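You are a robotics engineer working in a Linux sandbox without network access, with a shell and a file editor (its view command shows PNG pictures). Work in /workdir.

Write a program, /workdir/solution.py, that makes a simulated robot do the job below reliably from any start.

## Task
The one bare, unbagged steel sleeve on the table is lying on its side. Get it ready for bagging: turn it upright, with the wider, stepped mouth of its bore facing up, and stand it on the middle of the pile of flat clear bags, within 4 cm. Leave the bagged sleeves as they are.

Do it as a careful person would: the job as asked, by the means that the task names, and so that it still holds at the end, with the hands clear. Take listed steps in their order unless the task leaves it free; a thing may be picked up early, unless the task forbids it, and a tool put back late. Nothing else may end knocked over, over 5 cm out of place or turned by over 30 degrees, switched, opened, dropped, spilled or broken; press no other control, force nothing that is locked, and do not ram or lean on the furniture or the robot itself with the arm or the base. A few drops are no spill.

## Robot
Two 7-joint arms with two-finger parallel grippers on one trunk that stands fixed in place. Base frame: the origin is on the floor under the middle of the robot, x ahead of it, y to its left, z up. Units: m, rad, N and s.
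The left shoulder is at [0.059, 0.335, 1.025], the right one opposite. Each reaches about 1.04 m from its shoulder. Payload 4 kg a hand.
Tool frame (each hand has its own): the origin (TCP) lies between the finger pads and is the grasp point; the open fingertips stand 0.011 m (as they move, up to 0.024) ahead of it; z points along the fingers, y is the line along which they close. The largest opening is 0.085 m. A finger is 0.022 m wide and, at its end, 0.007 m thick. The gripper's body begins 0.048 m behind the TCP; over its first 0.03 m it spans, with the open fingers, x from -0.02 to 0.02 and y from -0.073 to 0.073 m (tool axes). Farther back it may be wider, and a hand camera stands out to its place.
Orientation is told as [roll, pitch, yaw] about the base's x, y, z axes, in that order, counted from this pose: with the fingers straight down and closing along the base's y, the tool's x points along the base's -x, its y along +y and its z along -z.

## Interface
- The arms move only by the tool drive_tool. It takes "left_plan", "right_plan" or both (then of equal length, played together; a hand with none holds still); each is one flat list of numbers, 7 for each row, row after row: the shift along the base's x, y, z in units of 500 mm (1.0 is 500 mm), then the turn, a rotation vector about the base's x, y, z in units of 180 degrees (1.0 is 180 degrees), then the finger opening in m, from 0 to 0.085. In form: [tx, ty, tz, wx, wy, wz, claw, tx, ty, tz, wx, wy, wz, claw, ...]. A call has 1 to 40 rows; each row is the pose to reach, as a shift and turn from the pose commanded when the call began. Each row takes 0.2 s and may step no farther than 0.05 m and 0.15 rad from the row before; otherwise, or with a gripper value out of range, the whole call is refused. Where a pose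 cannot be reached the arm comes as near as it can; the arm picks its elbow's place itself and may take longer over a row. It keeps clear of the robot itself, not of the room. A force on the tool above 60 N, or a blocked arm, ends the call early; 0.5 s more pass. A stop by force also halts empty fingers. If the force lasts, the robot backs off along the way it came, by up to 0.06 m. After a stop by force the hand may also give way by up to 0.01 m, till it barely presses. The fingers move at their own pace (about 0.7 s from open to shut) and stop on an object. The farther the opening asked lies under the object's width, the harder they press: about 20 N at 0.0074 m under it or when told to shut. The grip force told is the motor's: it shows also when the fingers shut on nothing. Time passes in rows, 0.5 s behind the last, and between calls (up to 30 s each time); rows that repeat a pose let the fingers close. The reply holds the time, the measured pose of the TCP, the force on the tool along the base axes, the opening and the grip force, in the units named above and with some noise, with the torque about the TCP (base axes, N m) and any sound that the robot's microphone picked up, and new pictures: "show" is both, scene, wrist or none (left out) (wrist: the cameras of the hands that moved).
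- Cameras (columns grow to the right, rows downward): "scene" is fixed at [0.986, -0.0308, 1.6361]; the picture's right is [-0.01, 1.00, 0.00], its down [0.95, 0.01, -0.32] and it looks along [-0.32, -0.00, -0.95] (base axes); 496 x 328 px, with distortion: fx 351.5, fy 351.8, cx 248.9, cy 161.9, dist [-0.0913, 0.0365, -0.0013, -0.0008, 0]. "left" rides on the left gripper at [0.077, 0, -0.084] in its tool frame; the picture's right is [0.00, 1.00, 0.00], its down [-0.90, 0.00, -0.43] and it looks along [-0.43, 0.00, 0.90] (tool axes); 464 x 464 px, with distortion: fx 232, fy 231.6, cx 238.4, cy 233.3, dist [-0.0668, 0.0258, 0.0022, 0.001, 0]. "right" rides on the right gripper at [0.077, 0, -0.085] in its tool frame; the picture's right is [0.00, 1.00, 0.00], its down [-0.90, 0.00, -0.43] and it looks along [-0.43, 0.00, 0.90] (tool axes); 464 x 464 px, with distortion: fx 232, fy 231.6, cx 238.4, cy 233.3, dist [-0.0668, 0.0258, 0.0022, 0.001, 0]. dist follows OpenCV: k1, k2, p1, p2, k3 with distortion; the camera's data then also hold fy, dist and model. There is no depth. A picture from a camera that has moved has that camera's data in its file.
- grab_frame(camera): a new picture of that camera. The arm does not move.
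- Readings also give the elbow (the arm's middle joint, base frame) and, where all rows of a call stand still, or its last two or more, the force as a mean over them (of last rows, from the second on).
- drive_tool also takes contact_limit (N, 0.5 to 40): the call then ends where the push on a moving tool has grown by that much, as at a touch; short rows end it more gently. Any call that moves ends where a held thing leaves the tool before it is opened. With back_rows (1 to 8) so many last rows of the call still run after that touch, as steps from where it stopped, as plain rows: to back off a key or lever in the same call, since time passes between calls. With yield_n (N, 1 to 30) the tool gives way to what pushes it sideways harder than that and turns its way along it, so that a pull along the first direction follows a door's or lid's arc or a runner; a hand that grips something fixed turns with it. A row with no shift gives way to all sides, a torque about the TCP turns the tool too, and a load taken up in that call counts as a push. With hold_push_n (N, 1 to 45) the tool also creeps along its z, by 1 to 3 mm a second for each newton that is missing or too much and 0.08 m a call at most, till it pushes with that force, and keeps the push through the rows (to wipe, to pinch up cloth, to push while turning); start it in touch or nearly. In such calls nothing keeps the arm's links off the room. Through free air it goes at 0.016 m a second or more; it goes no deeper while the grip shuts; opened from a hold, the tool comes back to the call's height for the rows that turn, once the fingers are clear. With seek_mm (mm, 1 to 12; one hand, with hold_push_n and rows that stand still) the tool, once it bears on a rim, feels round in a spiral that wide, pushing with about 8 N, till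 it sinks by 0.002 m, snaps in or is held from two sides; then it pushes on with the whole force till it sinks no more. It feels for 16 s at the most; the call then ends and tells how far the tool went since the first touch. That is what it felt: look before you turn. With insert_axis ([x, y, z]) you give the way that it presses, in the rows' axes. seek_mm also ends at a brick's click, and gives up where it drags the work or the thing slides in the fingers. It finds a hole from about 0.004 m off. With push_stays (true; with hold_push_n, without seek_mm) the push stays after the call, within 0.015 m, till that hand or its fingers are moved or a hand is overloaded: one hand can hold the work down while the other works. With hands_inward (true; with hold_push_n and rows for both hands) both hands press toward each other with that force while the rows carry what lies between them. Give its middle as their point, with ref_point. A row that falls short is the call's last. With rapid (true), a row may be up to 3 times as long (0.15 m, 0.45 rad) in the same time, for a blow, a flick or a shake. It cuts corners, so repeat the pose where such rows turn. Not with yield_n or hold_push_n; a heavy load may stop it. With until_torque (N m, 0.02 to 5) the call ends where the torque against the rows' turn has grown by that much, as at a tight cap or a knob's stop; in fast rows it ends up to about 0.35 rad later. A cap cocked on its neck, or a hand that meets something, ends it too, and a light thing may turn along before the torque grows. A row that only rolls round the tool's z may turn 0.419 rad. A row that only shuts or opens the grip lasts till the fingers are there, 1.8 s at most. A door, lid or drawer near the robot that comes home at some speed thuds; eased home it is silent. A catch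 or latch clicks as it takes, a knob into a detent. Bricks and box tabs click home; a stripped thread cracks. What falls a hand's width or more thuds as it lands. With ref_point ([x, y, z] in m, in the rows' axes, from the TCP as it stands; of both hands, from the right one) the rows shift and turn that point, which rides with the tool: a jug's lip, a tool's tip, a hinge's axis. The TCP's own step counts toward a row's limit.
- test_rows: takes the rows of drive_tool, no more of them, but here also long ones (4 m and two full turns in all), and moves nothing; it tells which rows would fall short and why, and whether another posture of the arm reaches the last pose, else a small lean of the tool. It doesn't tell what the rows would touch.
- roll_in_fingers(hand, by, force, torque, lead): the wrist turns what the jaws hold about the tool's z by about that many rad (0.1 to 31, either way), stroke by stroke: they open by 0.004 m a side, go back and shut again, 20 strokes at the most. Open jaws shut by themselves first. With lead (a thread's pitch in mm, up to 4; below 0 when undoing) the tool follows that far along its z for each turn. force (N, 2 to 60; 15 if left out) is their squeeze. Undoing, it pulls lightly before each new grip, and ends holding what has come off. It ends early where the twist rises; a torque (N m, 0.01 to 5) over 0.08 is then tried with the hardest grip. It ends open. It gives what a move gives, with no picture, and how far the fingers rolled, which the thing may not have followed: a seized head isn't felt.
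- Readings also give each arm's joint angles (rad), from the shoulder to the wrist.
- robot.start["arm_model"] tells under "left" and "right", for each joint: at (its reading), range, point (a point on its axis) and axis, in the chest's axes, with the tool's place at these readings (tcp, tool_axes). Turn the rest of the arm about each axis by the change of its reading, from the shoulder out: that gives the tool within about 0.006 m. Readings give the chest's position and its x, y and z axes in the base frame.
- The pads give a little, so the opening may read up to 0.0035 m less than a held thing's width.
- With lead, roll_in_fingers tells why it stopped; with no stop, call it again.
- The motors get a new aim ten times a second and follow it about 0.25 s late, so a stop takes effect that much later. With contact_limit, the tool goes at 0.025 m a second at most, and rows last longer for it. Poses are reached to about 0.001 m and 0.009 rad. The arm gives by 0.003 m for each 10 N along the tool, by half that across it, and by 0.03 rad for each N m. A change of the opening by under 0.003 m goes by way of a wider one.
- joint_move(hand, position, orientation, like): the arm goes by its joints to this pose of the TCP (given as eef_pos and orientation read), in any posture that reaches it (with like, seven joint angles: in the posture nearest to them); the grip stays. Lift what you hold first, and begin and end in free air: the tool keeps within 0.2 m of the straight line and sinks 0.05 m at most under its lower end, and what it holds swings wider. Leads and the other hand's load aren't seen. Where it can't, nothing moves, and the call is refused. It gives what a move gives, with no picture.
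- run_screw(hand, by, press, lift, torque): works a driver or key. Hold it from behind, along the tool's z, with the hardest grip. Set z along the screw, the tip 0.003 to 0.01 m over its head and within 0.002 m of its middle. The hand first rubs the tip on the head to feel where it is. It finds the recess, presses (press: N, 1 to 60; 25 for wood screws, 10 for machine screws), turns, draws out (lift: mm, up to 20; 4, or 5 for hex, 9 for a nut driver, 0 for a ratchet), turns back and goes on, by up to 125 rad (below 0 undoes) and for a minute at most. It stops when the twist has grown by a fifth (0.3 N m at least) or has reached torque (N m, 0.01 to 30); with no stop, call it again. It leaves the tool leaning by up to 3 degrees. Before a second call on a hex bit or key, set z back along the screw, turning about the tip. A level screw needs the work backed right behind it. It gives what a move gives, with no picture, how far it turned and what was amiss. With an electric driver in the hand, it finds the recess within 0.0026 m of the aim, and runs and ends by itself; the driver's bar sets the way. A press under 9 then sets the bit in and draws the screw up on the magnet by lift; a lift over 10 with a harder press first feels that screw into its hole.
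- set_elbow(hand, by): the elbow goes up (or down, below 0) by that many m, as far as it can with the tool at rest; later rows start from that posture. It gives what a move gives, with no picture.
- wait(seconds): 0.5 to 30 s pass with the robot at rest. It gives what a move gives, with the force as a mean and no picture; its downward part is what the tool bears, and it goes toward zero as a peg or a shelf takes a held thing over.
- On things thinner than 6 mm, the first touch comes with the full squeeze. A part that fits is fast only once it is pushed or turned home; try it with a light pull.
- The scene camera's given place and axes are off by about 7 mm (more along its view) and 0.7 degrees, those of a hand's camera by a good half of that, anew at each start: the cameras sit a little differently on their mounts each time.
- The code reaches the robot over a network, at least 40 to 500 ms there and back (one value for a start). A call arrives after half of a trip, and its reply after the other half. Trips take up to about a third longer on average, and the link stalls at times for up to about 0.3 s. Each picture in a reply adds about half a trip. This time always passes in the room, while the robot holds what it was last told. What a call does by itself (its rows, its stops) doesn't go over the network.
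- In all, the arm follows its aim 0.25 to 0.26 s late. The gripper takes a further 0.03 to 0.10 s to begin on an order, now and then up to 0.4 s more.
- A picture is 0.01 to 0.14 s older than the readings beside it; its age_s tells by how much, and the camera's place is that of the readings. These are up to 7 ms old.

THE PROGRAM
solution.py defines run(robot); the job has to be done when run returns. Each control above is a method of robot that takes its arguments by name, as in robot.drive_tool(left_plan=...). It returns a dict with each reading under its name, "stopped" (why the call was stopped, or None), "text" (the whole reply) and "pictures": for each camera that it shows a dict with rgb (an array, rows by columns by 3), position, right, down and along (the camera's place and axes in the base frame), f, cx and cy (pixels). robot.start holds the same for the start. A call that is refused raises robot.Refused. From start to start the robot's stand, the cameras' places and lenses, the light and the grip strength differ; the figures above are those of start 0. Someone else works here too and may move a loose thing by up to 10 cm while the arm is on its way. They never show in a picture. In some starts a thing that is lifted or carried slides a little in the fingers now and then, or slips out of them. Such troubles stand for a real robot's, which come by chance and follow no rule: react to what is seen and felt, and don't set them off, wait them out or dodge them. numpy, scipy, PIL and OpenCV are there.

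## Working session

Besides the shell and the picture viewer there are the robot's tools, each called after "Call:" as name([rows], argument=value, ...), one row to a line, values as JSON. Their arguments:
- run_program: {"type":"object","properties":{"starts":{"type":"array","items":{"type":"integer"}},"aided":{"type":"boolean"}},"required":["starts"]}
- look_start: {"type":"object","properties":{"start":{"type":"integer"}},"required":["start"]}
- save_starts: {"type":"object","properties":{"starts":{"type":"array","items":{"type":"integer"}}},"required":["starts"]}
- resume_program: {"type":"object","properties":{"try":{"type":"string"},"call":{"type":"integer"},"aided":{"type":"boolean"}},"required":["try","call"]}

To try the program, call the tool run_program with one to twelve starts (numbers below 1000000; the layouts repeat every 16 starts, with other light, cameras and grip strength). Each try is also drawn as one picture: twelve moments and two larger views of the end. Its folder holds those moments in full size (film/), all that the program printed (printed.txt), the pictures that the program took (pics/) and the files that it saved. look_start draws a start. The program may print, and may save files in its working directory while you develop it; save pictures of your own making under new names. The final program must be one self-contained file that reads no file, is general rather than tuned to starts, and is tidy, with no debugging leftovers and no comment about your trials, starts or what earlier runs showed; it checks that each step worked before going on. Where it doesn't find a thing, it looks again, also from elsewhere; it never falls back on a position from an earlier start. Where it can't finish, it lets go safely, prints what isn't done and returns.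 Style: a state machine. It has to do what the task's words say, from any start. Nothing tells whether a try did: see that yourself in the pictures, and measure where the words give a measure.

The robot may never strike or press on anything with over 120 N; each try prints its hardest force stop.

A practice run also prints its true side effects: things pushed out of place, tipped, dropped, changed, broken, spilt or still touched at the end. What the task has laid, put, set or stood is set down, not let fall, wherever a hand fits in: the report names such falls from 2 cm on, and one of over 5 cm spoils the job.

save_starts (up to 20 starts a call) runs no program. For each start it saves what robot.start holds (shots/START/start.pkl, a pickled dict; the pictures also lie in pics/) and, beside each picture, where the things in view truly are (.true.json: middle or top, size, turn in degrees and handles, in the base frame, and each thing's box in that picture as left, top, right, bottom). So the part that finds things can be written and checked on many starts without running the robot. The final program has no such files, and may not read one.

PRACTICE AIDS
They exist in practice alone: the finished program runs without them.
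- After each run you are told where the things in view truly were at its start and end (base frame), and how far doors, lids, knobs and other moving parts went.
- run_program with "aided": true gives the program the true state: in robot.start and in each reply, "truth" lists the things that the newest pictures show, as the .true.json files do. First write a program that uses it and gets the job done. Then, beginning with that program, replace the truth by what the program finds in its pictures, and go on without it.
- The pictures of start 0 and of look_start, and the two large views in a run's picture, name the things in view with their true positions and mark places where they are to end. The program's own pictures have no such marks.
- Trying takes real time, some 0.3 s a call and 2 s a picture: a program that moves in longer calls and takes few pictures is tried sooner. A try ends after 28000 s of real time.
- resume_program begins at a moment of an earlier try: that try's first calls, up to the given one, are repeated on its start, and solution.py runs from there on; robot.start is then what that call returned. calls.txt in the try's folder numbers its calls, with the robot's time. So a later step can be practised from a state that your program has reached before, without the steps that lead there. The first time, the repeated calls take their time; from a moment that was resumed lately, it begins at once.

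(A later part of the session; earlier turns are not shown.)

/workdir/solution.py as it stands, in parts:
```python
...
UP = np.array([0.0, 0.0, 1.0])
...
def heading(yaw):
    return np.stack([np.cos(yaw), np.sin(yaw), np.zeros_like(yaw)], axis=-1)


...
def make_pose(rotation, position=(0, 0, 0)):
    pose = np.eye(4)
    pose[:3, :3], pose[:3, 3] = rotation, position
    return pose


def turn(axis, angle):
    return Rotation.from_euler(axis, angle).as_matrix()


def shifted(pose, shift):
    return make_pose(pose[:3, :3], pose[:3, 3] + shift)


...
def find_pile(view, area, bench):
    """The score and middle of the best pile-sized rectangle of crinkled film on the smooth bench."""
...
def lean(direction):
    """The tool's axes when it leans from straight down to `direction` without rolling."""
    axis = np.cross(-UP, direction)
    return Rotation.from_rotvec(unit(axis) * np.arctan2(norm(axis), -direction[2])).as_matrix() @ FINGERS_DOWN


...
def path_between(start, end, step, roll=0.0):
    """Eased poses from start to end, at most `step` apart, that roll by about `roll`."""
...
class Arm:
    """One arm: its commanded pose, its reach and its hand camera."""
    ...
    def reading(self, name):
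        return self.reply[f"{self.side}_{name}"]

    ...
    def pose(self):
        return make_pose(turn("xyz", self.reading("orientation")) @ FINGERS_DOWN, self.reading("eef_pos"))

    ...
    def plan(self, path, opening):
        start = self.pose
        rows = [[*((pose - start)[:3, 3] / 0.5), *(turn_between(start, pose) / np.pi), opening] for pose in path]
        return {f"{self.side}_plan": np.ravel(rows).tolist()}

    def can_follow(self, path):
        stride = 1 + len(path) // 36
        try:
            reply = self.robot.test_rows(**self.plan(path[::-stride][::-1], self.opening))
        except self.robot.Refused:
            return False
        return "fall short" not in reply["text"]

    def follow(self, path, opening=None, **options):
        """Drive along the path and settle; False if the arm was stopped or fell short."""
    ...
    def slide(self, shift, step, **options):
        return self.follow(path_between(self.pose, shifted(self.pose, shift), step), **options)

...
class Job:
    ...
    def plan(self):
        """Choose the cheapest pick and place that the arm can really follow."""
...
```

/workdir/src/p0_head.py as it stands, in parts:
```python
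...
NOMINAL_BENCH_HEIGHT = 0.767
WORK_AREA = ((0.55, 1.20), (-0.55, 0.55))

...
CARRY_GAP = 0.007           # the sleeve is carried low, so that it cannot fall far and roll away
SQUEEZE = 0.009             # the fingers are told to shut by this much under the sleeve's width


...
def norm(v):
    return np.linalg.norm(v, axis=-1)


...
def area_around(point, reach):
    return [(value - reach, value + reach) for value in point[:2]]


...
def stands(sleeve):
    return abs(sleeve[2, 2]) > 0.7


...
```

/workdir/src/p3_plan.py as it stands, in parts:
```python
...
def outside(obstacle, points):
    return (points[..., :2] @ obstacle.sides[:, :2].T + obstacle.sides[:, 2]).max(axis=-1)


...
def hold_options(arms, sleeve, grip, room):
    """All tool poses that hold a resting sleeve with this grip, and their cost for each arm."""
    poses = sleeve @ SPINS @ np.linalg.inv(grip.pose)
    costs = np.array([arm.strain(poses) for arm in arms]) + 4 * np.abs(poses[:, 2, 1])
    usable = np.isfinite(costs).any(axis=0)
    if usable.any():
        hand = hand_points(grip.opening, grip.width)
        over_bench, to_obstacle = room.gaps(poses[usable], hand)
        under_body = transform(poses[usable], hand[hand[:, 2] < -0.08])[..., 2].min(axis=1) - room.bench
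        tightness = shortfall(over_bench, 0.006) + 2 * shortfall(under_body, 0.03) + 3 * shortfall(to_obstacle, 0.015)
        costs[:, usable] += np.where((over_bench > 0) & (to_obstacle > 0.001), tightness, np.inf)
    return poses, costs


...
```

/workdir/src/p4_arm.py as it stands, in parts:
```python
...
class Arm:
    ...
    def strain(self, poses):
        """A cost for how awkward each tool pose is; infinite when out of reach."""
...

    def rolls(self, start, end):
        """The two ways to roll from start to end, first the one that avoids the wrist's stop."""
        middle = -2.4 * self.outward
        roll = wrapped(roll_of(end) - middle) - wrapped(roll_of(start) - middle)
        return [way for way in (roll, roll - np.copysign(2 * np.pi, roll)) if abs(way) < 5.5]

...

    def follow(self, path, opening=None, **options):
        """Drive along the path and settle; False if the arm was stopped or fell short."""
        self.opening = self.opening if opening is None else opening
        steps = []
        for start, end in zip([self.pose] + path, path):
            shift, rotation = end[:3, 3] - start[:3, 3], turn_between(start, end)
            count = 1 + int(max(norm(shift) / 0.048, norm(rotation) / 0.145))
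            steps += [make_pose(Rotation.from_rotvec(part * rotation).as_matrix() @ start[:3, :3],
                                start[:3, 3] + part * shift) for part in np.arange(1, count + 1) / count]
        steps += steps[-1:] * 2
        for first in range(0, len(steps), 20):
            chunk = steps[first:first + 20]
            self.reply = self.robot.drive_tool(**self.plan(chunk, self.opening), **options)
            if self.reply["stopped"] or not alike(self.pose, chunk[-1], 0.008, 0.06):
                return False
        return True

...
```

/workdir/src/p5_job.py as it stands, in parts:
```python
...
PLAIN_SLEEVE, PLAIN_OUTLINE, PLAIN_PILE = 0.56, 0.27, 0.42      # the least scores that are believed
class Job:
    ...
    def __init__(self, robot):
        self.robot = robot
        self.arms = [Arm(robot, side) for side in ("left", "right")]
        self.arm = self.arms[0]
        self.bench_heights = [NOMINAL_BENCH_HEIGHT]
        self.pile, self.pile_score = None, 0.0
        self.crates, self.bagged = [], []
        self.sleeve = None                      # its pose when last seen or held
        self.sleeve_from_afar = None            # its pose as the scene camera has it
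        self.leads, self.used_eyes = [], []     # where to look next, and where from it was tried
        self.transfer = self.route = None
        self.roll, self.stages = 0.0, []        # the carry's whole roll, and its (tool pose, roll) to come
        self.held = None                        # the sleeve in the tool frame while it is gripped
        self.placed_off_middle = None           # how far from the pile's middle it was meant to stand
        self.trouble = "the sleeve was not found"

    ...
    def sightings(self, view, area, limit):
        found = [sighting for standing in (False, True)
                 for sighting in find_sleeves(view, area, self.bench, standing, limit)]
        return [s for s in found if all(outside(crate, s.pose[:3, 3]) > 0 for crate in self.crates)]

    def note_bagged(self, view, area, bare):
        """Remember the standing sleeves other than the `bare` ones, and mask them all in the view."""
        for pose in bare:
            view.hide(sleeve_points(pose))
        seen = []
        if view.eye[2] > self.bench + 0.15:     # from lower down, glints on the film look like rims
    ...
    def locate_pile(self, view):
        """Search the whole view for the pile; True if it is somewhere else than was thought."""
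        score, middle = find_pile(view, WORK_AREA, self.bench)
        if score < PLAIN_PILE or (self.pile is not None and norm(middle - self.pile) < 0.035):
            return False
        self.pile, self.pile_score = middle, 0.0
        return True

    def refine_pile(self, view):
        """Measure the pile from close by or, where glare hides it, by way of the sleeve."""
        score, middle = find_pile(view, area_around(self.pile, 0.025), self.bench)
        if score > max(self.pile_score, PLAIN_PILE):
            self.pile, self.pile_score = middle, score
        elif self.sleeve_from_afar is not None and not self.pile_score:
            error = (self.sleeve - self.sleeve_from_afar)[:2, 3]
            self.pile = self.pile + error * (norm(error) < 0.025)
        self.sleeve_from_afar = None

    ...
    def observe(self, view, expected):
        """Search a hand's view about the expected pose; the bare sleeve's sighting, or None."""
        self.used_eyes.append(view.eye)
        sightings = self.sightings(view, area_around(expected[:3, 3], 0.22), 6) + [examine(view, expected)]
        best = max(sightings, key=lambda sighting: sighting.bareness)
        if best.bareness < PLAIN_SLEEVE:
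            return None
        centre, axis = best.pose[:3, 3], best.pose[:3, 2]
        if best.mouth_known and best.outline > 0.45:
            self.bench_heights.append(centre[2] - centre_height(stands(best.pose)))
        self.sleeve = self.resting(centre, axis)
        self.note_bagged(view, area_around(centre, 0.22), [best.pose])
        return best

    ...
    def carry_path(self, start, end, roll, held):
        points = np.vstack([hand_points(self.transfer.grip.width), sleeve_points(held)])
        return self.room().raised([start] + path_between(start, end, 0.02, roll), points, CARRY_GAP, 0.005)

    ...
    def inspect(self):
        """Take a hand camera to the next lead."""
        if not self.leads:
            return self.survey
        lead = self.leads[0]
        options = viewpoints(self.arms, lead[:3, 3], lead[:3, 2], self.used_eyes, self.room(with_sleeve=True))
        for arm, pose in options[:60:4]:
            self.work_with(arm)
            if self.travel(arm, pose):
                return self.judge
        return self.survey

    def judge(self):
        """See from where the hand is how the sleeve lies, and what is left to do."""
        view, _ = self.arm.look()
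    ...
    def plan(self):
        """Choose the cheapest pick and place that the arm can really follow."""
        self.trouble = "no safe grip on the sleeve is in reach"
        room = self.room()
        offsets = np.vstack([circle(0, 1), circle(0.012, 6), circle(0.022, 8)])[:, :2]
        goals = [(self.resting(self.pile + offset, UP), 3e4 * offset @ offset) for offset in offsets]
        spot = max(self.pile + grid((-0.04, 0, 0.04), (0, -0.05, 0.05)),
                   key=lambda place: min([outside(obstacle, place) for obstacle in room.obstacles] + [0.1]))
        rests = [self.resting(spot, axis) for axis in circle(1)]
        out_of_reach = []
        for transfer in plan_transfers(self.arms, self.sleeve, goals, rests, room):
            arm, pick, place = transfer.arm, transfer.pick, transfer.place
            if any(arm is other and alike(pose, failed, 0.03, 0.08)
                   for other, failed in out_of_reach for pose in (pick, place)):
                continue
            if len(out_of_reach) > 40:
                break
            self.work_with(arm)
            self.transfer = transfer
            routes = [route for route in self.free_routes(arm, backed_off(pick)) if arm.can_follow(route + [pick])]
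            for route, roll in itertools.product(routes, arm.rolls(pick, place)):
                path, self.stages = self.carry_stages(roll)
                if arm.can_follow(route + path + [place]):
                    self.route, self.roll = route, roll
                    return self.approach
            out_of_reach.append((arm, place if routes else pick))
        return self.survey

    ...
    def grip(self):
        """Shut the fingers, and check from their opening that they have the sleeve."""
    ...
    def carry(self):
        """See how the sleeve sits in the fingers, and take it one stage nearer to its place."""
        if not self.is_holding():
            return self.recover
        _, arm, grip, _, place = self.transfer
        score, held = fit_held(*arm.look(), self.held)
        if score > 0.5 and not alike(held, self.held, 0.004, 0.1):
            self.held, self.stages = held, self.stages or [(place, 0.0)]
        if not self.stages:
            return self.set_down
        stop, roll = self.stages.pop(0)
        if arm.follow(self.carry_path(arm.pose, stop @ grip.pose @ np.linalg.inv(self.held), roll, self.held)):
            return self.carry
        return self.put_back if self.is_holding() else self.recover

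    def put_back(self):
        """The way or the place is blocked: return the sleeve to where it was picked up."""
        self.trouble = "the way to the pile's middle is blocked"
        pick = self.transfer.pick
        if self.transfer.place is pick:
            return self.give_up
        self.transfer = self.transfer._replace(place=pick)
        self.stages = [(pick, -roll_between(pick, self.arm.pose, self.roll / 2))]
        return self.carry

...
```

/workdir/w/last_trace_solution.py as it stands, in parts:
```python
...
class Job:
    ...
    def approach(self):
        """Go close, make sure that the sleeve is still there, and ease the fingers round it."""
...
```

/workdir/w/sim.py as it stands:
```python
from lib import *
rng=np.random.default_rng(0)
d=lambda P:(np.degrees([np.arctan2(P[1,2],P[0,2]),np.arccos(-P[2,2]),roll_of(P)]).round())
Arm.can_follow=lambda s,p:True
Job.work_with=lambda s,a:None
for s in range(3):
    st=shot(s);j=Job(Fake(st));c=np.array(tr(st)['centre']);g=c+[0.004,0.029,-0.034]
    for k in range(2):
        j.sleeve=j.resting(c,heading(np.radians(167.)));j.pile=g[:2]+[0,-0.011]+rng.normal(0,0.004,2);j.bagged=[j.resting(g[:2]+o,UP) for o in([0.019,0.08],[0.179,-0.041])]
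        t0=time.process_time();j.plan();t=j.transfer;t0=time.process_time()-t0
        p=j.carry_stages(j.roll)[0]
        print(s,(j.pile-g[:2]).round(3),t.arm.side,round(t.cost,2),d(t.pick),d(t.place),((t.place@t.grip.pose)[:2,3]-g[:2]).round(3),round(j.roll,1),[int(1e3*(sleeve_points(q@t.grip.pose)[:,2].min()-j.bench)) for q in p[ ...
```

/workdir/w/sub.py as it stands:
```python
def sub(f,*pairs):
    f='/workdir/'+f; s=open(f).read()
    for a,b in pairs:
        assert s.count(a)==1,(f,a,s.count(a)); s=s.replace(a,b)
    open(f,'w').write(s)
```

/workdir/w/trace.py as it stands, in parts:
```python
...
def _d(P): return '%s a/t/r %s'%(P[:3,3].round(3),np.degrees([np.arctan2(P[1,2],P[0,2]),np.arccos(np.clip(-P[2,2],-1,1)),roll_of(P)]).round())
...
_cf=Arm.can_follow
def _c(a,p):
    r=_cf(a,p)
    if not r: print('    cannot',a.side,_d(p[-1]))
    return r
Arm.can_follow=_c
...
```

```bash
cd /workdir && cut -c1-150 runs/014_start100/printed.txt; python3 - <<'EOF'
import re,glob
# lift achieved after grip versus planned pick height
for f in sorted(glob.glob('runs/01[123]_*/out.txt')):
    t=open(f).read().splitlines(); o=[]
    for l in t:
        m=re.search(r'plan\((.)\)->approach.*pick \[ ?(\S+) +(\S+) +([\d.]+)',l)
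        if m: z=float(m[4]); p=m.groups()
        m=re.search(r'grip\((.)\)->carry \[ ?(\S+) +(\S+) +([\d.]+)',l)
        if m: o.append('%s(%s,%s) %+d'%(p[0],p[1],p[2],round(1e3*(float(m[4])-z))))
    print(f[5:17],o)
EOF
```

```text
start 106.1 [0.9154, 0.0141, 0.7956] [0.189, -0.775, -0.164] [0.4, -0.7, 0.6] [0.407, 1.395, -0.297, 0.487, 0.869, 0.616, 2.152] None | ["right joints
(0, 0) 107.7 [0.9154, 0.0141, 0.7956] [0.189, -0.775, -0.164] [0.5, 0.6, 0.1] [0.407, 1.395, -0.297, 0.487, 0.869, 0.616, 2.152] None | ["right joints
(0, 0.007) 109.3 [0.9141, 0.0152, 0.7983] [0.185, -0.77, -0.161] [-0.1, 0.3, -4.1] [0.408, 1.389, -0.302, 0.487, 0.864, 0.628, 2.161] None | ["right j
(0, 0) 110.9 [0.9137, 0.015, 0.7967] [0.185, -0.768, -0.16] [0.3, 0.3, -4.6] [0.407, 1.391, -0.302, 0.487, 0.864, 0.628, 2.161] None | ["right joints 
(0, 0) 112.5 [0.9134, 0.0149, 0.7954] [0.183, -0.768, -0.16] [0.4, 0.4, -4.1] [0.407, 1.391, -0.302, 0.487, 0.864, 0.628, 2.161] None | ["right joints
(0, 0.01) 114.1 [0.9105, 0.0133, 0.7972] [0.177, -0.759, -0.155] [-0.5, 1.1, -3.4] [0.405, 1.382, -0.305, 0.499, 0.862, 0.634, 2.164] None | ["right j
(0, 0) 115.7 [0.9105, 0.0133, 0.797] [0.177, -0.759, -0.155] [0.5, -0.4, -3.7] [0.405, 1.382, -0.305, 0.499, 0.862, 0.634, 2.164] None | ["right joint
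(0, 0.01) 117.9 [0.9093, 0.0121, 0.7978] [0.171, -0.75, -0.152] [-0.1, 0.8, -4.6] [0.403, 1.381, -0.311, 0.494, 0.85, 0.649, 2.18] stopped in row 5 (r
(0, -0.007) 119.5 [0.9113, 0.0128, 0.7957] [0.173, -0.759, -0.152] [-1.2, 0.2, 3.7] [0.405, 1.386, -0.302, 0.494, 0.857, 0.637, 2.169] None | ["right 
(0, 0) 121.1 [0.9113, 0.0128, 0.7957] [0.173, -0.759, -0.152] [-1.7, -0.1, 3.5] [0.405, 1.386, -0.302, 0.494, 0.857, 0.637, 2.169] None | ["right join
(0, -0.007) 122.7 [0.9118, 0.0139, 0.7954] [0.18, -0.766, -0.155] [-0.5, 0.3, 6.7] [0.407, 1.386, -0.293, 0.501, 0.862, 0.623, 2.155] None | ["right j
(0, 0) 124.3 [0.9118, 0.0139, 0.7954] [0.18, -0.768, -0.155] [-0.9, 0.2, 7.3] [0.407, 1.386, -0.295, 0.501, 0.862, 0.623, 2.155] None | ["right joints
(-0.06, 0) 125.9 [0.8531, 0.0141, 0.7944] [0.182, -0.768, -0.159] [1.2, 0.3, 8.5] [0.471, 1.203, -0.099, 0.922, 0.965, 0.429, 1.808] None | ["right jo
(0, 0.007) 127.5 [0.8505, 0.0132, 0.7948] [0.176, -0.761, -0.154] [-0.2, 0.2, 3.7] [0.468, 1.197, -0.108, 0.929, 0.962, 0.438, 1.819] None | ["right j
(0, 0.007) 129.1 [0.8489, 0.0112, 0.7955] [0.169, -0.751, -0.15] [-0.6, 0.5, -2.4] [0.461, 1.194, -0.122, 0.929, 0.953, 0.452, 1.836] None | ["right j
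(0, -0.007) 130.7 [0.8501, 0.0124, 0.7948] [0.173, -0.757, -0.152] [-0.6, 0.1, 2.6] [0.466, 1.197, -0.112, 0.927, 0.958, 0.443, 1.824] None | ["right 
011_start103 ['r(0.861,0.059) +10']
011_start108 ['r(0.861,0.06) +3']
011_start109 ['r(0.814,0.009) +5']
011_start110 ['r(0.863,0.061) +3', 'r(0.874,0.078) +6', 'r(0.825,0.034) +5']
011_start19/ ['r(0.862,0.01) +7', 'l(0.861,0.034) +6', 'r(0.831,-0.022) +6']
011_start21/ ['r(0.812,0.009) +8']
012_start115 ['r(0.861,0.009) +5']
012_start116 ['r(0.863,0.059) +6']
012_start117 ['r(0.813,0.009) +8', 'r(0.87,-0.004) +8']
012_start118 ['r(0.861,0.009) +5']
012_start119 ['r(0.861,0.062) +6']
012_start120 ['r(0.811,0.011) +7']
012_start121 ['r(0.864,0.01) +6']
012_start122 ['r(0.861,0.061) +4', 'r(0.869,0.076) +5', 'r(0.825,0.035) +5']
012_start123 ['r(0.812,0.01) +6']
012_start124 ['l(0.865,0.06) +7']
012_start125 ['r(0.815,0.008) +7']
012_start126 ['r(0.859,0.061) +3']
013_start100 ['l(0.862,0.061) +7', 'r(0.915,0.013) +1', 'r(0.917,0.015) +1', 'r(0.924,0.015) +1']
013_start101 ['l(0.812,0.009) +5', 'l(0.906,0.039) +6', 'l(0.783,-0.019) +6', 'l(0.893,0.041) +6']
013_start102 ['l(0.861,0.009) +6', 'r(0.77,0.052) +3']
013_start104 ['l(0.812,0.01) +6', 'r(0.844,-0.049) +6']
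013_start105 ['l(0.86,0.009) +6', 'l(0.911,-0.047) +1']
013_start115 ['r(0.861,0.009) +6', 'r(0.957,0.037) -2', 'r(0.825,-0.014) +6']
013_start121 ['l(0.863,0.01) +6', 'r(0.854,-0.032) +5']
013_start123 ['r(0.812,0.01) +6', 'r(0.835,-0.056) +4']
```

```bash
cd /workdir && grep -E "grip" runs/012_start115/out.txt | cut -c1-120; sed -n 10,20p runs/012_start115/calls.txt
cat src/p[0-9]_*.py > solution.py; cat >> solution.py <<'EOF'
def run(robot):
    a=Arm.__new__(Arm); a.robot,a.side,a.reply,a.opening=robot,'right',robot.start,0.059
    sh=np.array([0.059,-0.335,0]); az=np.radians(15); d=heading(az)
    f=open('out.txt','w')
    a.slide(UP*0.075,0.015)
    for tilt,rs in ((30,(.84,.86,.87,.88,.89)),(45,(.87,.89,.90,.91,.92,.93)),(60,(.91,.93,.94,.95,.96,.97)),(72,(.93,.95,.96,.97,.98,.99))):
        t=np.radians(tilt); R=lean(np.sin(t)*d-np.cos(t)*UP)@turn('z',-az)
        for r in rs:
            P=make_pose(R,sh+d*r+UP*0.87)
            Q=shifted(P,-d*(r-rs[0]+0.02))
            a.follow(path_between(a.pose,Q,0.03)); a.follow([Q])
            if not a.can_follow([P]): print(tilt,r,'cannot',file=f); continue
            a.follow(path_between(a.pose,P,0.02)); z0=a.pose[2,3]
            a.slide(UP*0.015,0.005); z1=a.pose[2,3]
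            print(tilt,r,'rho %.3f'%(r-0.2*np.sin(t)),'sag %.1f lift %.1f'%(1e3*(z0-0.87),1e3*(z1-z0)),a.reading('elbow'),a.reply['stopped'],file=f,flush=True)
EOF
```

```text
[46] approach(r)->grip pile [0.867 0.027] 0.60 bench 0.7676 bagged 2 crates 1 
[49] grip(r)->carry [0.861 0.011 0.801] a/t/r [-10.  45.  10.] op 0.0681 F [-0.5, 0.0, -3.6] j7 1.83 
10 31.2 s test_rows
11 36.0 s drive_tool
12 36.3 s grab_frame
13 41.4 s drive_tool
14 45.5 s drive_tool
15 47.5 s drive_tool
16 49.1 s drive_tool
17 49.4 s grab_frame
18 54.4 s drive_tool
19 54.7 s grab_frame
20 59.8 s drive_tool
```

Call:
resume_program(try="012_start115", call=16)

```text
start 115: the program ran to its end; ended at 230 s after 114 calls; force stops 0; side effects: sleeve is still touched; sleeve does not stay where it was left; picture: runs/015_start115/film.png
truly, at the start (base frame, m): bare steel sleeve middle [0.868, 0.009, 0.802], turned -103.0 degrees; pile of clear bags top [0.872, 0.038, 0.768], turned -96.0 degrees
truly, at the end (base frame, m): bare steel sleeve middle [1.011, -0.078, 0.859], turned -79.0 degrees; pile of clear bags top [0.872, 0.038, 0.768], turned -96.0 degrees; bagged steel sleeve middle [1.092, -0.098, 0.783], turned 154.0 degrees; bagged steel sleeve middle [1.051, -0.003, 0.783], turned -6.0 degrees; bagged steel sleeve middle [1.122, -0.024, 0.783], turned 87.0 degrees; bagged steel sleeve middle [1.16, -0.135, 0.783], turned 110.0 degrees; flat clear bag middle [0.868, 0.006, 0.767]; flat clear bag middle [0.87, 0.016, 0.768]; bagged steel sleeve middle [1.125, 0.055, 0.783], turned 51.0 degrees; bagged steel sleeve middle [1.187, -0.061, 0.783], turned 8.0 degrees; flat clear bag middle [0.873, 0.039, 0.766]; bagged steel sleeve middle [1.187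, 0.015, 0.783], turned -68.0 degrees; bagged steel sleeve middle [0.891, 0.118, 0.785], turned -90.0 degrees; bagged steel sleeve middle [1.132, 0.138, 0.783], turned -99.0 degrees; bagged steel sleeve middle [1.197, 0.095, 0.783], turned -146.0 degrees; bagged steel sleeve middle [1.11, -0.316, 0.783], turned -133.0 degrees
truly, parts that move: counter's clear key slides from 0 (shut) to 2 (open) mm: -0 at the start, -0 to -0 on the way, -0 at the end; counter's plus key slides from 0 (shut) to 2 (open) mm: -0 at the start, -0 to -0 on the way, -0 at the end
```

```bash
cd /workdir; cat $(ls -d runs/* | tail -1)/out.txt
```

```text
30 0.84 rho 0.740 sag 0.1 lift 14.8 [0.4486, -0.3093, 1.1892] None
30 0.86 rho 0.760 sag -0.3 lift 14.6 [0.4564, -0.2899, 1.159] None
30 0.87 rho 0.770 sag 1.2 lift 15.0 [0.4598, -0.2731, 1.1414] None
30 0.88 rho 0.780 sag -0.9 lift 15.0 [0.4667, -0.2492, 1.101] None
30 0.89 cannot
45 0.87 rho 0.729 sag 0.3 lift 15.6 [0.4714, -0.3911, 1.0925] None
45 0.89 rho 0.749 sag 0.3 lift 14.9 [0.4743, -0.3726, 1.0859] None
45 0.9 rho 0.759 sag 0.3 lift 14.7 [0.4752, -0.3602, 1.0799] None
45 0.91 rho 0.769 sag 0.3 lift 15.2 [0.4786, -0.3435, 1.079] None
45 0.92 rho 0.779 sag -0.2 lift 14.7 [0.4765, -0.3323, 1.0763] None
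45 0.93 rho 0.789 sag 0.3 lift -2.4 [0.4763, -0.3107, 1.0674] None
60 0.91 rho 0.737 sag 1.7 lift 14.4 [0.4732, -0.4053, 1.0654] None
60 0.93 rho 0.757 sag -0.1 lift 15.3 [0.4777, -0.3872, 1.0601] None
60 0.94 rho 0.767 sag -0.6 lift 14.8 [0.4773, -0.377, 1.0583] None
60 0.95 rho 0.777 sag -0.1 lift 15.4 [0.4778, -0.363, 1.0577] None
60 0.96 rho 0.787 sag -0.2 lift 6.2 [0.4781, -0.3515, 1.0505] None
60 0.97 rho 0.797 sag -1.6 lift -5.1 [0.4816, -0.3337, 1.0426] None
72 0.93 rho 0.740 sag 0.6 lift 14.3 [0.472, -0.4103, 1.0311] None
72 0.95 rho 0.760 sag -0.4 lift 15.1 [0.477, -0.3877, 1.0303] None
72 0.96 rho 0.770 sag -1.6 lift 15.2 [0.4768, -0.3796, 1.028] None
72 0.97 rho 0.780 sag -0.4 lift 13.8 [0.4795, -0.3665, 1.0325] None
72 0.98 rho 0.790 sag -0.4 lift 15.9 [0.4785, -0.3561, 1.0296] None
72 0.99 rho 0.800 sag -0.4 lift -18.4 [0.4826, -0.3387, 1.0179] stopped in row 7 (right hand): the arm was blocked; the commanded pose is now the measured one
```

```bash
cd /workdir/w && export OMP_NUM_THREADS=1 && python3 - <<'EOF'
from sub import sub
sub('src/p0_head.py',
("WORK_AREA = ((0.55, 1.20), (-0.55, 0.55))","WORK_AREA = ((0.55, 1.08), (-0.55, 0.55))"),
("SQUEEZE = 0.009             # the fingers are told to shut by this much under the sleeve's width\n",
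 "SQUEEZE = 0.009             # the fingers are told to shut by this much under the sleeve's width\n"
 "LIFTING_REACH = 0.765       # a loaded hand lifts with ease while its middle is this near the shoulder\n"))
sub('src/p3_plan.py',
("costs = np.array([arm.strain(poses) for arm in arms]) + 4 * np.abs(poses[:, 2, 1])",
 "costs = np.array([arm.strain(poses) + arm.overhang(poses) for arm in arms]) + 4 * np.abs(poses[:, 2, 1])"))
sub('src/p4_arm.py',
("    def rolls(self, start, end):",
'''    def overhang(self, poses):
        """A cost for bearing the sleeve so far out that the shoulder can hardly lift it."""
        lever = norm(poses[:, :2, 3] - 0.2 * poses[:, :2, 2] - self.shoulder[:2])
        return 8 * (np.maximum(0, lever - LIFTING_REACH) / 0.025) ** 2

    def rolls(self, start, end):'''),
("def follow(self, path, opening=None, **options):","def follow(self, path, opening=None, tolerance=0.008, **options):"),
("chunk[-1], 0.008, 0.06)","chunk[-1], tolerance, 0.06)"))
sub('src/p5_job.py',
("        self.pile, self.pile_score = None, 0.0\n",
 "        self.pile, self.pile_score, self.pile_area = None, 0.0, WORK_AREA\n"),
("        self.transfer = self.route = None\n",
 "        self.transfer = self.route = None\n        self.blocked = []                       # (arm, tool pose) that a carry failed to reach\n"),
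('''        return [s for s in found if all(outside(crate, s.pose[:3, 3]) > 0 for crate in self.crates)]
''','''        return [s for s in found if all(outside(crate, s.pose[:3, 3]) > 0 for crate in self.crates)]

    def credit(self, sighting):
        """How surely a sighting is of the bare sleeve; less so where a bagged one was seen to stand."""
        taken = any(norm((sighting.pose - pose)[:2, 3]) < 0.025 for pose in self.bagged)
        return sighting.bareness - 0.15 * (taken and stands(sighting.pose))
'''),
('''        """Search the whole view for the pile; True if it is somewhere else than was thought."""
        score, middle = find_pile(view, WORK_AREA, self.bench)''',
'''        """Search wherever the pile can be; True if it is somewhere else than was thought."""
        score, middle = find_pile(view, self.pile_area, self.bench)'''),
("            self.pile, self.pile_score = middle, score\n",
 "            self.pile, self.pile_score, self.pile_area = middle, score, area_around(middle, 0.13)\n"),
('''        best = max(sightings, key=lambda sighting: sighting.bareness)
        if best.bareness < PLAIN_SLEEVE:''','''        best = max(sightings, key=self.credit)
        if self.credit(best) < PLAIN_SLEEVE:'''),
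('''                return self.judge
        return self.survey

    def judge''','''                return self.judge
        self.leads.pop(0)
        return self.inspect

    def judge'''),
("        out_of_reach = []\n","        out_of_reach = list(self.blocked)\n"),
('''        if arm.follow(self.carry_path(arm.pose, stop @ grip.pose @ np.linalg.inv(self.held), roll, self.held)):
''','''        path = self.carry_path(arm.pose, stop @ grip.pose @ np.linalg.inv(self.held), roll, self.held)
        if arm.follow(path, tolerance=0.016):
'''),
('''        self.transfer = self.transfer._replace(place=pick)
''','''        self.blocked.append((self.arm, self.transfer.place))
        self.transfer = self.transfer._replace(place=pick)
'''))
EOF
cat lib.py | head -30; cd .. && cat src/p[0-9]_*.py w/trace.py > solution.py && cd w && python3 sim.py; grep -h "cannot" ../runs/01[12]_*/out.txt | sort | uniq -c | sort -rn | head -30; cat ../runs/012_start124/out.txt | cut -c1-200
```

```text
import sys,glob,pickle,json,time
sys.path.insert(0,'/workdir/w')
from mont import mont
exec(''.join(open(f).read() for f in sorted(glob.glob('/workdir/src/p[0-9]_*.py'))))
np.set_printoptions(precision=3,suppress=True,linewidth=200)
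def tool_of(r,h): return make_pose(turn('xyz',r[h+'_orientation'])@FINGERS_DOWN,r[h+'_eef_pos'])
def shot(s):
    d=pickle.load(open(f'/workdir/shots/{s}/start.pkl','rb')); d['truth']=json.load(open(f'/workdir/shots/{s}/pics/000_scene.true.json'))['things']; return d
def tr(r,name='bare steel sleeve'):
    l=[x for x in r['truth'] if x['name']==name]; return l[0] if l else None
def hview(r,h,off):
    v=View(r['pictures'][h]);t=tool_of(r,h);v.pose=shifted(v.pose,t[:3,:3]@off)
    B=hand_boxes(r[h+'_opening'])
    for b in B[:1]+B[5:]: v.hide(transform(t,grid(*b)))
    return v
def draw(v,poses,k=2,im=None,col=(0,0,255)):
    if im is None: im=cv2.resize((v.rgb[:,:,::-1]*(0.6+0.4*v.clear[...,None])).astype(np.uint8),None,fx=k,fy=k,interpolation=cv2.INTER_CUBIC)
    for P in poses:
        p,s,seen=outline(P[None,:3,3],P[None,:3,2],v.eye,32)
        for u in v.project(p[seen]): cv2.circle(im,(int(u[0]*k+k/2),int(u[1]*k+k/2)),1 if k>2 else 0,col,-1)
    return im
class Fake:
    def __init__(s,start): s.start=start; s.pic=None
    def grab_frame(s,camera): return {'pictures':{camera:s.pic}}
def entry_view(e):
    v=View(e['pic'])
    if e['cam']!='scene': v.pose=e['pose'].copy()
    v.clear=e['clear'].astype(np.float32); return v
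def load(): return pickle.load(open('/workdir/w/data.pkl','rb'))
0 [ 0.001 -0.012] right 1.47 [-6. 45. 16.] [ 45.  45. 135.] [ 0.001 -0.012] 2.1 [8, 10, 14, 16, 14, 15, 14, 13, 9, 7] 2.2
0 [ 0.003 -0.011] right 1.58 [-6. 45. 16.] [ 45.  45. 135.] [ 0.003 -0.011] 2.1 [8, 10, 14, 16, 14, 15, 14, 13, 9, 7] 2.2
1 [-0.002 -0.01 ] left 1.98 [-13.  35.  13.] [ 30.  55. 150.] [-0.002 -0.01 ] -3.9 [8, 7, 9, 12, 16, 17, 19, 17, 16, 15, 16, 16, 15, 11, 9, 9] 2.6
1 [ 0.005 -0.007] left 4.08 [-13.  45.  13.] [ -60.   45. -120.] [ 0.005 -0.007] -2.3 [8, 7, 12, 16, 17, 13, 15, 14, 12, 9, 8] 2.2
2 [-0.003 -0.016] right 0.75 [-13.  35.  13.] [ 45.  55. 135.] [-0.003 -0.016] 2.1 [8, 7, 13, 17, 16, 14, 15, 14, 15, 10, 7, 7] 2.4
2 [-0.002 -0.011] right 0.75 [-13.  35.  13.] [ 45.  55. 135.] [-0.002 -0.011] 2.1 [8, 7, 13, 17, 16, 14, 15, 14, 15, 10, 7, 7] 2.4
      2     cannot right [0.879 0.022 0.791] a/t/r [ 38.  40. -38.]
      2     cannot right [0.873 0.034 0.79 ] a/t/r [ 53.  50. -53.]
      2     cannot right [0.873 0.033 0.791] a/t/r [ 45.  40. -45.]
      2     cannot right [0.873 0.033 0.79 ] a/t/r [ 45.  45. -45.]
      2     cannot right [0.873 0.032 0.791] a/t/r [ 38.  35. -38.]
      2     cannot right [0.867 0.044 0.79 ] a/t/r [ 53.  45. -53.]
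      2     cannot right [0.86  0.032 0.791] a/t/r [ 45.  35. -45.]
      2     cannot right [ 0.832 -0.022  0.795] a/t/r [ 39.  26. -56.]
      2     cannot right [ 0.831 -0.023  0.797] a/t/r [ 54.  45. 126.]
      2     cannot right [ 0.831 -0.023  0.797] a/t/r [ 54.  45. -54.]
      2     cannot right [ 0.831 -0.022  0.796] a/t/r [ 54.  40. 126.]
      2     cannot right [ 0.831 -0.022  0.796] a/t/r [ 54.  40. -54.]
      2     cannot right [ 0.831 -0.022  0.796] a/t/r [ 54.  35. -54.]
      2     cannot right [ 0.831 -0.022  0.796] a/t/r [ 54.  30. -54.]
      2     cannot right [ 0.83  -0.023  0.798] a/t/r [ 54.  55. 126.]
      2     cannot right [ 0.83  -0.023  0.798] a/t/r [ 54.  55. -54.]
      2     cannot right [ 0.83  -0.023  0.797] a/t/r [ 54.  50. 126.]
      2     cannot right [ 0.83  -0.023  0.797] a/t/r [ 54.  50. -54.]
      2     cannot left [0.873 0.083 0.788] a/t/r [ 30.  60. 150.]
      2     cannot left [0.873 0.083 0.788] a/t/r [ 30.  55. 150.]
      2     cannot left [0.873 0.082 0.79 ] a/t/r [ 30.  55. 150.]
      2     cannot left [0.873 0.082 0.79 ] a/t/r [ 30.  50. 150.]
      2     cannot left [0.872 0.083 0.789] a/t/r [ 30.  50. 150.]
      2     cannot left [0.872 0.081 0.79 ] a/t/r [ 30.  55. 150.]
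      2     cannot left [0.872 0.079 0.789] a/t/r [ 30.  55. 150.]
      2     cannot left [0.871 0.084 0.789] a/t/r [ 30.  55. 150.]
      2     cannot left [0.871 0.083 0.79 ] a/t/r [ 30.  50. 150.]
      2     cannot left [0.871 0.079 0.789] a/t/r [ 30.  50. 150.]
      2     cannot left [0.87  0.081 0.791] a/t/r [ 30.  50. 150.]
      2     cannot left [0.87  0.081 0.79 ] a/t/r [ 30.  60. 150.]
[0] survey(l)->inspect pile [0.854 0.065] 0.00 bench 0.7670 bagged 3 crates 1 lead [0.849 0.047 0.801] [ 0.973 -0.231  0.   ] 
[16] inspect(l)->judge [0.782 0.093 0.949] a/t/r [-30.  30.  -0.] op 0.0854 F [0.0, -0.5, 0.0] j7 -3.02 
    saw ('0.65 0.46 True True', array([0.869, 0.059, 0.803]), array([-0.981,  0.192,  0.   ]))
[16] judge(l)->plan pile [0.871 0.078] 0.59 bench 0.7678 bagged 3 crates 1 
    cannot left [0.876 0.081 0.789] a/t/r [ 30.  55. 150.]
[16] plan(l)->approach cost 1.85 ax [ 0.82  0.   -0.57] pick [0.865 0.06  0.796] a/t/r [-11.  35.  11.] place [0.876 0.081 0.789] a/t/r [ 30.  55. 150.] roll 2.42 
    saw ('0.77 0.62 True True', array([0.868, 0.059, 0.803]), array([-0.977,  0.213,  0.   ]))
[39] approach(l)->grip pile [0.871 0.078] 0.59 bench 0.7686 bagged 3 crates 1 
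[43] grip(l)->carry [0.864 0.059 0.803] a/t/r [-11.  35.  11.] op 0.0678 F [0.1, -1.1, -4.4] j7 -2.97 
    held 0.82 [ 0.2 -0.1 -0.8] 0.0
[48] carry(l)->carry [0.872 0.072 0.82 ] a/t/r [13. 43. 80.] op 0.0678 F [0.2, 0.0, -3.5] j7 -2.21 
    held 0.82 [-0.8 -0.3 -0.4] 0.0
[53] carry(l)->carry [0.877 0.081 0.798] a/t/r [ 30.  55. 150.] op 0.0678 F [0.2, 0.2, -3.7] j7 -1.40 
    held 0.80 [-2.1 -0.1  0.6] 0.0
[53] carry(l)->set_down [0.877 0.081 0.798] a/t/r [ 30.  55. 150.] op 0.0678 F [0.2, 0.2, -3.7] j7 -1.40 
[56] set_down(l)->release [0.876 0.081 0.791] a/t/r [ 30.  55. 150.] op 0.0678 F [1.4, 1.0, -1.3] j7 -1.41 stopped in row 10 (left hand): the force on the tool changed by as much as was asked; the com
[60] release(l)->judge  
    saw ('0.87 0.72 True True', array([0.87 , 0.076, 0.782]), array([0., 0., 1.]))
[60] judge(l)->confirm pile [0.871 0.078] 0.59 bench 0.7678 bagged 3 crates 1 
[92] confirm(l)->finish  
Done: the sleeve stands on the middle of the pile, stepped mouth up.
[92] finish(l)->None  
```

```bash
cd /workdir && python3 - <<'EOF'
s=open('w/trace.py').read()
s=s.replace("""    r=_cf(a,p)
    if not r: print('    cannot',a.side,_d(p[-1]))
    return r""","""    stride=1+len(p)//36
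    try: t=a.robot.test_rows(**a.plan(p[::-stride][::-1],a.opening))['text']
    except a.robot.Refused as e: t='fall short REFUSED %s'%e
    r='fall short' not in t
    if not r: print('    cannot',a.side,_d(p[-1]),len(p),t.replace('\\n',' | ')[:400])
    return r""")
open('w/trace.py','w').write(s)
EOF
cat src/p[0-9]_*.py w/trace.py > solution.py
```

```text
(no output)
```

Call:
run_program(starts=[100,126])

```text
start 100: the program ran to its end; ended at 88 s after 45 calls; force stops 0; side effects: none; picture: runs/016_start100/film.png
truly, at the start (base frame, m): bare steel sleeve middle [0.868, 0.059, 0.802], turned -103.0 degrees; pile of clear bags top [0.872, 0.088, 0.768], turned -96.0 degrees; bagged steel sleeve middle [0.885, 0.341, 0.804], turned -160.0 degrees
truly, at the end (base frame, m): bare steel sleeve middle [0.87, 0.08, 0.786], turned 123.0 degrees; pile of clear bags top [0.872, 0.088, 0.768], turned -96.0 degrees; counter's clear key middle [0.753, -0.428, 0.794], slid to -0.0 (shut 0.0, open 0.002); counter's plus key middle [0.753, -0.462, 0.794], slid to -0.0 (shut 0.0, open 0.002); piece counter middle [0.775, -0.445, 0.779], turned -90.0 degrees
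truly, parts that move: counter's clear key slides from 0 (shut) to 2 (open) mm: -0 at the start, -0 to -0 on the way, -0 at the end; counter's plus key slides from 0 (shut) to 2 (open) mm: -0 at the start, -0 to -0 on the way, -0 at the end

start 126: the program ran to its end; ended at 90 s after 43 calls; force stops 0; side effects: none; picture: runs/016_start126/film.png
truly, at the start (base frame, m): bare steel sleeve middle [0.868, 0.059, 0.802], turned -103.0 degrees; pile of clear bags top [0.872, 0.088, 0.768], turned -96.0 degrees; bagged steel sleeve middle [0.846, 0.444, 0.804], turned -160.0 degrees; bagged steel sleeve middle [0.859, 0.41, 0.804], turned -128.0 degrees; bagged steel sleeve middle [0.834, 0.479, 0.804], turned 20.0 degrees; bagged steel sleeve middle [0.872, 0.376, 0.804], turned -160.0 degrees; bagged steel sleeve middle [0.821, 0.513, 0.804], turned 52.0 degrees; bagged steel sleeve middle [0.884, 0.341, 0.804], turned -160.0 degrees; bagged steel sleeve middle [0.808, 0.547, 0.804], turned -160.0 degrees; bagged steel sleeve middle [0.913, 0.47, 0.804], turned 20.0 degrees; bagged steel sleeve middle [0.925, 0.435, 0.804], turned 20.0 degrees; bagged steel sleeve middle [0.9, 0.504, 0.804], turned 20.0 degrees; bagged steel sleeve middle [0.891, 0.168, 0.785], turned -90.0 degrees; bagged steel sleeve middle [0.938, 0.401, 0.804], turned -160.0 degrees; bagged steel sleeve middle [0.887, 0.538, 0.804], turned -160.0 degrees; bagged steel sleeve middle [0.951, 0.367, 0.804], turned 20.0 degrees
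truly, at the end (base frame, m): bare steel sleeve middle [0.869, 0.077, 0.786], turned 119.0 degrees; pile of clear bags top [0.872, 0.088, 0.768], turned -96.0 degrees; counter's clear key middle [0.753, -0.428, 0.794], slid to -0.0 (shut 0.0, open 0.002); counter's plus key middle [0.753, -0.462, 0.794], slid to -0.0 (shut 0.0, open 0.002); piece counter middle [0.775, -0.445, 0.779], turned -90.0 degrees
truly, parts that move: counter's clear key slides from 0 (shut) to 2 (open) mm: -0 at the start, -0 to -0 on the way, -0 at the end; counter's plus key slides from 0 (shut) to 2 (open) mm: -0 at the start, -0 to -0 on the way, -0 at the end
```

```bash
cd /workdir && for d in runs/016_*; do cut -c1-480 $d/out.txt | head -34; done
```

```text
[0] survey(l)->inspect pile [0.88  0.078] 0.00 bench 0.7670 bagged 7 crates 1 lead [0.875 0.059 0.801] [ 0.973 -0.231  0.   ] 
[13] inspect(l)->judge [0.799 0.081 0.95 ] a/t/r [-15.  30.  -0.] op 0.0851 F [0.5, 0.2, 0.3] j7 2.28 
    saw ('0.76 0.53 True True', array([0.867, 0.06 , 0.802]), array([-0.976,  0.216,  0.   ]))
[13] judge(l)->plan pile [0.869 0.08 ] 0.60 bench 0.7676 bagged 7 crates 1 
    cannot left [0.874 0.083 0.789] a/t/r [ 30.  55. 150.] 54 left hand would fall short: row 24, 25, 26, 27 (row 24: joint 7 at its end (1 is at the shoulder); short by 0.002 m and 2.635 rad; another posture of the arm reaches the last pose)
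    cannot left [0.874 0.083 0.789] a/t/r [ 30.  55. 150.] 40 left hand would fall short: row 9, 10, 11, 12, 13, 14, 15, 16, 17, 18, 19, 20 (row 9: joint 7 at its end (1 is at the shoulder); short by 0.001 m and 0.157 rad; another posture of the arm reaches the last pose)
    cannot left [0.874 0.082 0.79 ] a/t/r [ 30.  50. 150.] 55 left hand would fall short: row 25, 26, 27, 28 (row 25: joint 7 at its end (1 is at the shoulder); short by 0.002 m and 2.583 rad; another posture of the arm reaches the last pose)
    cannot left [0.874 0.082 0.79 ] a/t/r [ 30.  50. 150.] 39 left hand would fall short: row 10, 11, 12, 13, 14, 15, 16, 17, 18, 19, 20 (row 10: joint 7 at its end (1 is at the shoulder); short by 0.002 m and 0.14 rad; another posture of the arm reaches the last pose)
    cannot left [0.874 0.083 0.789] a/t/r [ 30.  60. 150.] 55 left hand would fall short: row 25, 26, 27, 28 (row 25: joint 7 at its end (1 is at the shoulder); short by 0.002 m and 2.635 rad; another posture of the arm reaches the last pose)
    cannot left [0.874 0.083 0.789] a/t/r [ 30.  60. 150.] 41 left hand would fall short: row 9, 10, 11, 12, 13, 14, 15, 16, 17, 18, 19, 20, 21 (row 9: joint 7 at its end (1 is at the shoulder); short by 0.002 m and 0.192 rad; another posture of the arm reaches the last pose)
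    cannot left [0.873 0.082 0.79 ] a/t/r [ 30.  45. 150.] 54 left hand would fall short: row 24, 25, 26, 27 (row 24: joint 7 at its end (1 is at the shoulder); short by 0.003 m and 2.583 rad; another posture of the arm reaches the last pose)
    cannot left [0.873 0.082 0.79 ] a/t/r [ 30.  45. 150.] 40 left hand would fall short: row 10, 11, 12, 13, 14, 15, 16, 17, 18, 19, 20 (row 10: joint 7 at its end (1 is at the shoulder); short by 0.002 m and 0.087 rad; another posture of the arm reaches the last pose)
    cannot left [0.873 0.082 0.79 ] a/t/r [ 23.  40. 157.] 53 left hand would fall short: row 25, 26, 27 (row 25: joint 7 at its end (1 is at the shoulder); short by 0.005 m and 2.513 rad; another posture of the arm reaches the last pose)
    cannot left [0.873 0.082 0.79 ] a/t/r [ 23.  40. 157.] 43 left hand would fall short: row 12, 13, 14, 15, 16, 17, 18, 19, 20, 21, 22 (row 12: joint 7 at its end (1 is at the shoulder); short by 0.001 m and 0.14 rad; another posture of the arm reaches the last pose)
    cannot left [0.862 0.061 0.797] a/t/r [ -12.   50. -168.] 39 left hand would fall short: row 8, 9, 10, 11, 12, 13, 14, 15, 16, 17, 18 (row 8: joint 7 at its end (1 is at the shoulder); short by 0.007 m and 0.244 rad; another posture of the arm reaches the last pose)
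[13] plan(l)->approach cost 3.26 ax [-0.64  0.   -0.77] pick [0.862 0.061 0.797] a/t/r [ -12.   50. -168.] place [0.873 0.082 0.79 ] a/t/r [ 23.  40. -23.] roll 2.53 
    saw ('0.95 0.67 True True', array([0.867, 0.057, 0.802]), array([-0.971,  0.238,  0.   ]))
[57] approach(l)->grip pile [0.869 0.08 ] 0.60 bench 0.7681 bagged 7 crates 1 
[60] grip(l)->carry [0.861 0.059 0.803] a/t/r [ -12.   50. -168.] op 0.0679 F [-1.4, -0.4, -4.2] j7 -1.54 
    held 0.76 [1.9 0.4 1.6] 0.0
[65] carry(l)->carry [0.868 0.071 0.822] a/t/r [  3.  43. -95.] op 0.0679 F [0.3, -0.1, -3.8] j7 0.23 
    held 0.74 [1.6 0.1 3. ] 0.0
[70] carry(l)->carry [0.874 0.081 0.82 ] a/t/r [ 22.  40. -22.] op 0.0679 F [0.7, 0.1, -4.5] j7 1.83 
    held 0.73 [4.2 0.3 4.4] 0.0
[72] carry(l)->carry [0.874 0.081 0.822] a/t/r [ 23.  40. -22.] op 0.0679 F [-0.5, 0.4, -3.1] j7 1.86 
    held 0.74 [0. 0. 0.] 0.0
[72] carry(l)->set_down [0.874 0.081 0.822] a/t/r [ 23.  40. -22.] op 0.0679 F [-0.5, 0.4, -3.1] j7 1.86 
[77] set_down(l)->release [0.874 0.082 0.798] a/t/r [ 23.  40. -22.] op 0.0679 F [0.4, 0.2, -0.3] j7 1.83 stopped in row 19 (left hand): the force on the tool changed by as much as was asked; the commanded pose now lies on the row's line, as far along as the tool got
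[81] release(l)->judge  
    saw ('0.74 0.70 True True', array([0.87 , 0.081, 0.786]), array([0., 0., 1.]))
[81] judge(l)->confirm pile [0.869 0.08 ] 0.60 bench 0.7681 bagged 7 crates 1 
[88] confirm(l)->finish  
Done: the sleeve stands on the middle of the pile, stepped mouth up.
[88] finish(l)->None  
[0] survey(l)->inspect pile [0.861 0.084] 0.00 bench 0.7670 bagged 3 crates 1 lead [0.859 0.068 0.801] [-0.973  0.231  0.   ] 
[14] inspect(l)->judge [0.784 0.089 0.948] a/t/r [-15.  30.  -0.] op 0.0853 F [0.1, -0.1, -0.4] j7 2.28 
    saw ('0.81 0.57 True True', array([0.864, 0.059, 0.804]), array([-0.98 ,  0.199,  0.   ]))
[14] judge(l)->plan pile [0.867 0.078] 0.61 bench 0.7687 bagged 3 crates 1 
    cannot left [0.872 0.081 0.79 ] a/t/r [ 30.  55. 150.] 54 left hand would fall short: row 24, 25, 26, 27 (row 24: joint 7 at its end (1 is at the shoulder); short by 0.003 m and 2.601 rad; another posture of the arm reaches the last pose)
    cannot left [0.872 0.081 0.79 ] a/t/r [ 30.  55. 150.] 40 left hand would fall short: row 9, 10, 11, 12, 13, 14, 15, 16, 17, 18, 19, 20 (row 9: joint 7 at its end (1 is at the shoulder); short by 0.002 m and 0.14 rad; another posture of the arm reaches the last pose)
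    cannot left [0.872 0.08  0.791] a/t/r [ 30.  50. 150.] 53 left hand would fall short: row 24, 25, 26, 27 (row 24: joint 7 at its end (1 is at the shoulder); short by 0.003 m and 2.583 rad; another posture of the arm reaches the last pose)
    cannot left [0.872 0.08  0.791] a/t/r [ 30.  50. 150.] 39 left hand would fall short: row 10, 11, 12, 13, 14, 15, 16, 17, 18, 19, 20 (row 10: joint 7 at its end (1 is at the shoulder); short by 0.002 m and 0.122 rad; another posture of the arm reaches the last pose)
    cannot left [0.872 0.081 0.79 ] a/t/r [ 30.  60. 150.] 56 left hand would fall short: row 25 (row 25: joint 4 at its end (1 is at the shoulder); short by 0.003 m and 2.548 rad; another posture of the arm reaches the last pose)
    cannot left [0.872 0.081 0.79 ] a/t/r [ 30.  60. 150.] 42 left hand would fall short: row 9, 10, 11, 12, 13, 14, 15, 16, 17, 18, 19, 20, 21 (row 9: joint 7 at its end (1 is at the shoulder); short by 0.002 m and 0.175 rad; another posture of the arm reaches the last pose)
    cannot left [0.871 0.08  0.791] a/t/r [ 30.  45. 150.] 54 left hand would fall short: row 24, 25, 26, 27 (row 24: joint 7 at its end (1 is at the shoulder); short by 0.002 m and 2.583 rad; another posture of the arm reaches the last pose)
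    cannot left [0.871 0.08  0.791] a/t/r [ 30.  45. 150.] 40 left hand would fall short: row 10, 11, 12, 13, 14, 15, 16, 17, 18, 19, 20 (row 10: joint 7 at its end (1 is at the shoulder); short by 0.001 m and 0.07 rad; another posture of the arm reaches the last pose)
    cannot left [0.871 0.079 0.792] a/t/r [ 23.  40. 157.] 53 left hand would fall short: row 25, 26, 27 (row 25: joint 7 at its end (1 is at the shoulder); short by 0.002 m and 2.496 rad; another posture of the arm reaches the last pose)
    cannot left [0.871 0.079 0.792] a/t/r [ 23.  40. 157.] 43 left hand would fall short: row 12, 13, 14, 15, 16, 17, 18, 19, 20, 21, 22 (row 12: joint 7 at its end (1 is at the shoulder); short by 0.001 m and 0.122 rad; another posture of the arm reaches the last pose)
    cannot left [0.859 0.06  0.798] a/t/r [ -12.   50. -168.] 39 left hand would fall short: row 8, 9, 10, 11, 12, 13, 14, 15, 16, 17, 18 (row 8: joint 7 at its end (1 is at the shoulder); short by 0.006 m and 0.192 rad; another posture of the arm reaches the last pose)
[14] plan(l)->approach cost 2.94 ax [-0.64  0.   -0.77] pick [0.859 0.06  0.798] a/t/r [ -12.   50. -168.] place [0.871 0.079 0.792] a/t/r [ 23.  40. -23.] roll 2.55 
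    saw ('0.95 0.67 True True', array([0.864, 0.061, 0.804]), array([-0.973,  0.23 ,  0.   ]))
[62] approach(l)->grip pile [0.867 0.078] 0.61 bench 0.7701 bagged 3 crates 1 
[65] grip(l)->carry [0.859 0.062 0.806] a/t/r [ -11.   50. -168.] op 0.0680 F [-0.2, -0.1, -3.8] j7 -0.96 
    held 0.73 [1.2 0.1 3.8] 0.0
[70] carry(l)->carry [0.864 0.07  0.824] a/t/r [  4.  44. -95.] op 0.0680 F [0.5, 0.0, -3.1] j7 0.29 
    held 0.71 [1.4 0.3 4.1] 0.0
[75] carry(l)->carry [0.87  0.079 0.806] a/t/r [ 23.  40. -23.] op 0.0680 F [-1.2, 0.4, -4.0] j7 1.84 
    held 0.74 [-1.2 -0.1 -2.6] 0.0
[75] carry(l)->set_down [0.87  0.079 0.806] a/t/r [ 23.  40. -23.] op 0.0680 F [-1.2, 0.4, -4.0] j7 1.84 
[79] set_down(l)->release [0.87  0.078 0.795] a/t/r [ 23.  40. -23.] op 0.0680 F [0.1, 0.5, -0.5] j7 1.83 stopped in row 11 (left hand): the force on the tool changed by as much as was asked; the commanded pose now lies on the row's line, as far along as the tool got
[83] release(l)->judge  
    saw ('0.66 0.71 True True', array([0.867, 0.077, 0.788]), array([0., 0., 1.]))
[83] judge(l)->confirm pile [0.866 0.077] 0.63 bench 0.7702 bagged 3 crates 1 
[90] confirm(l)->finish  
Done: the sleeve stands on the middle of the pile, stepped mouth up.
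[90] finish(l)->None  
```

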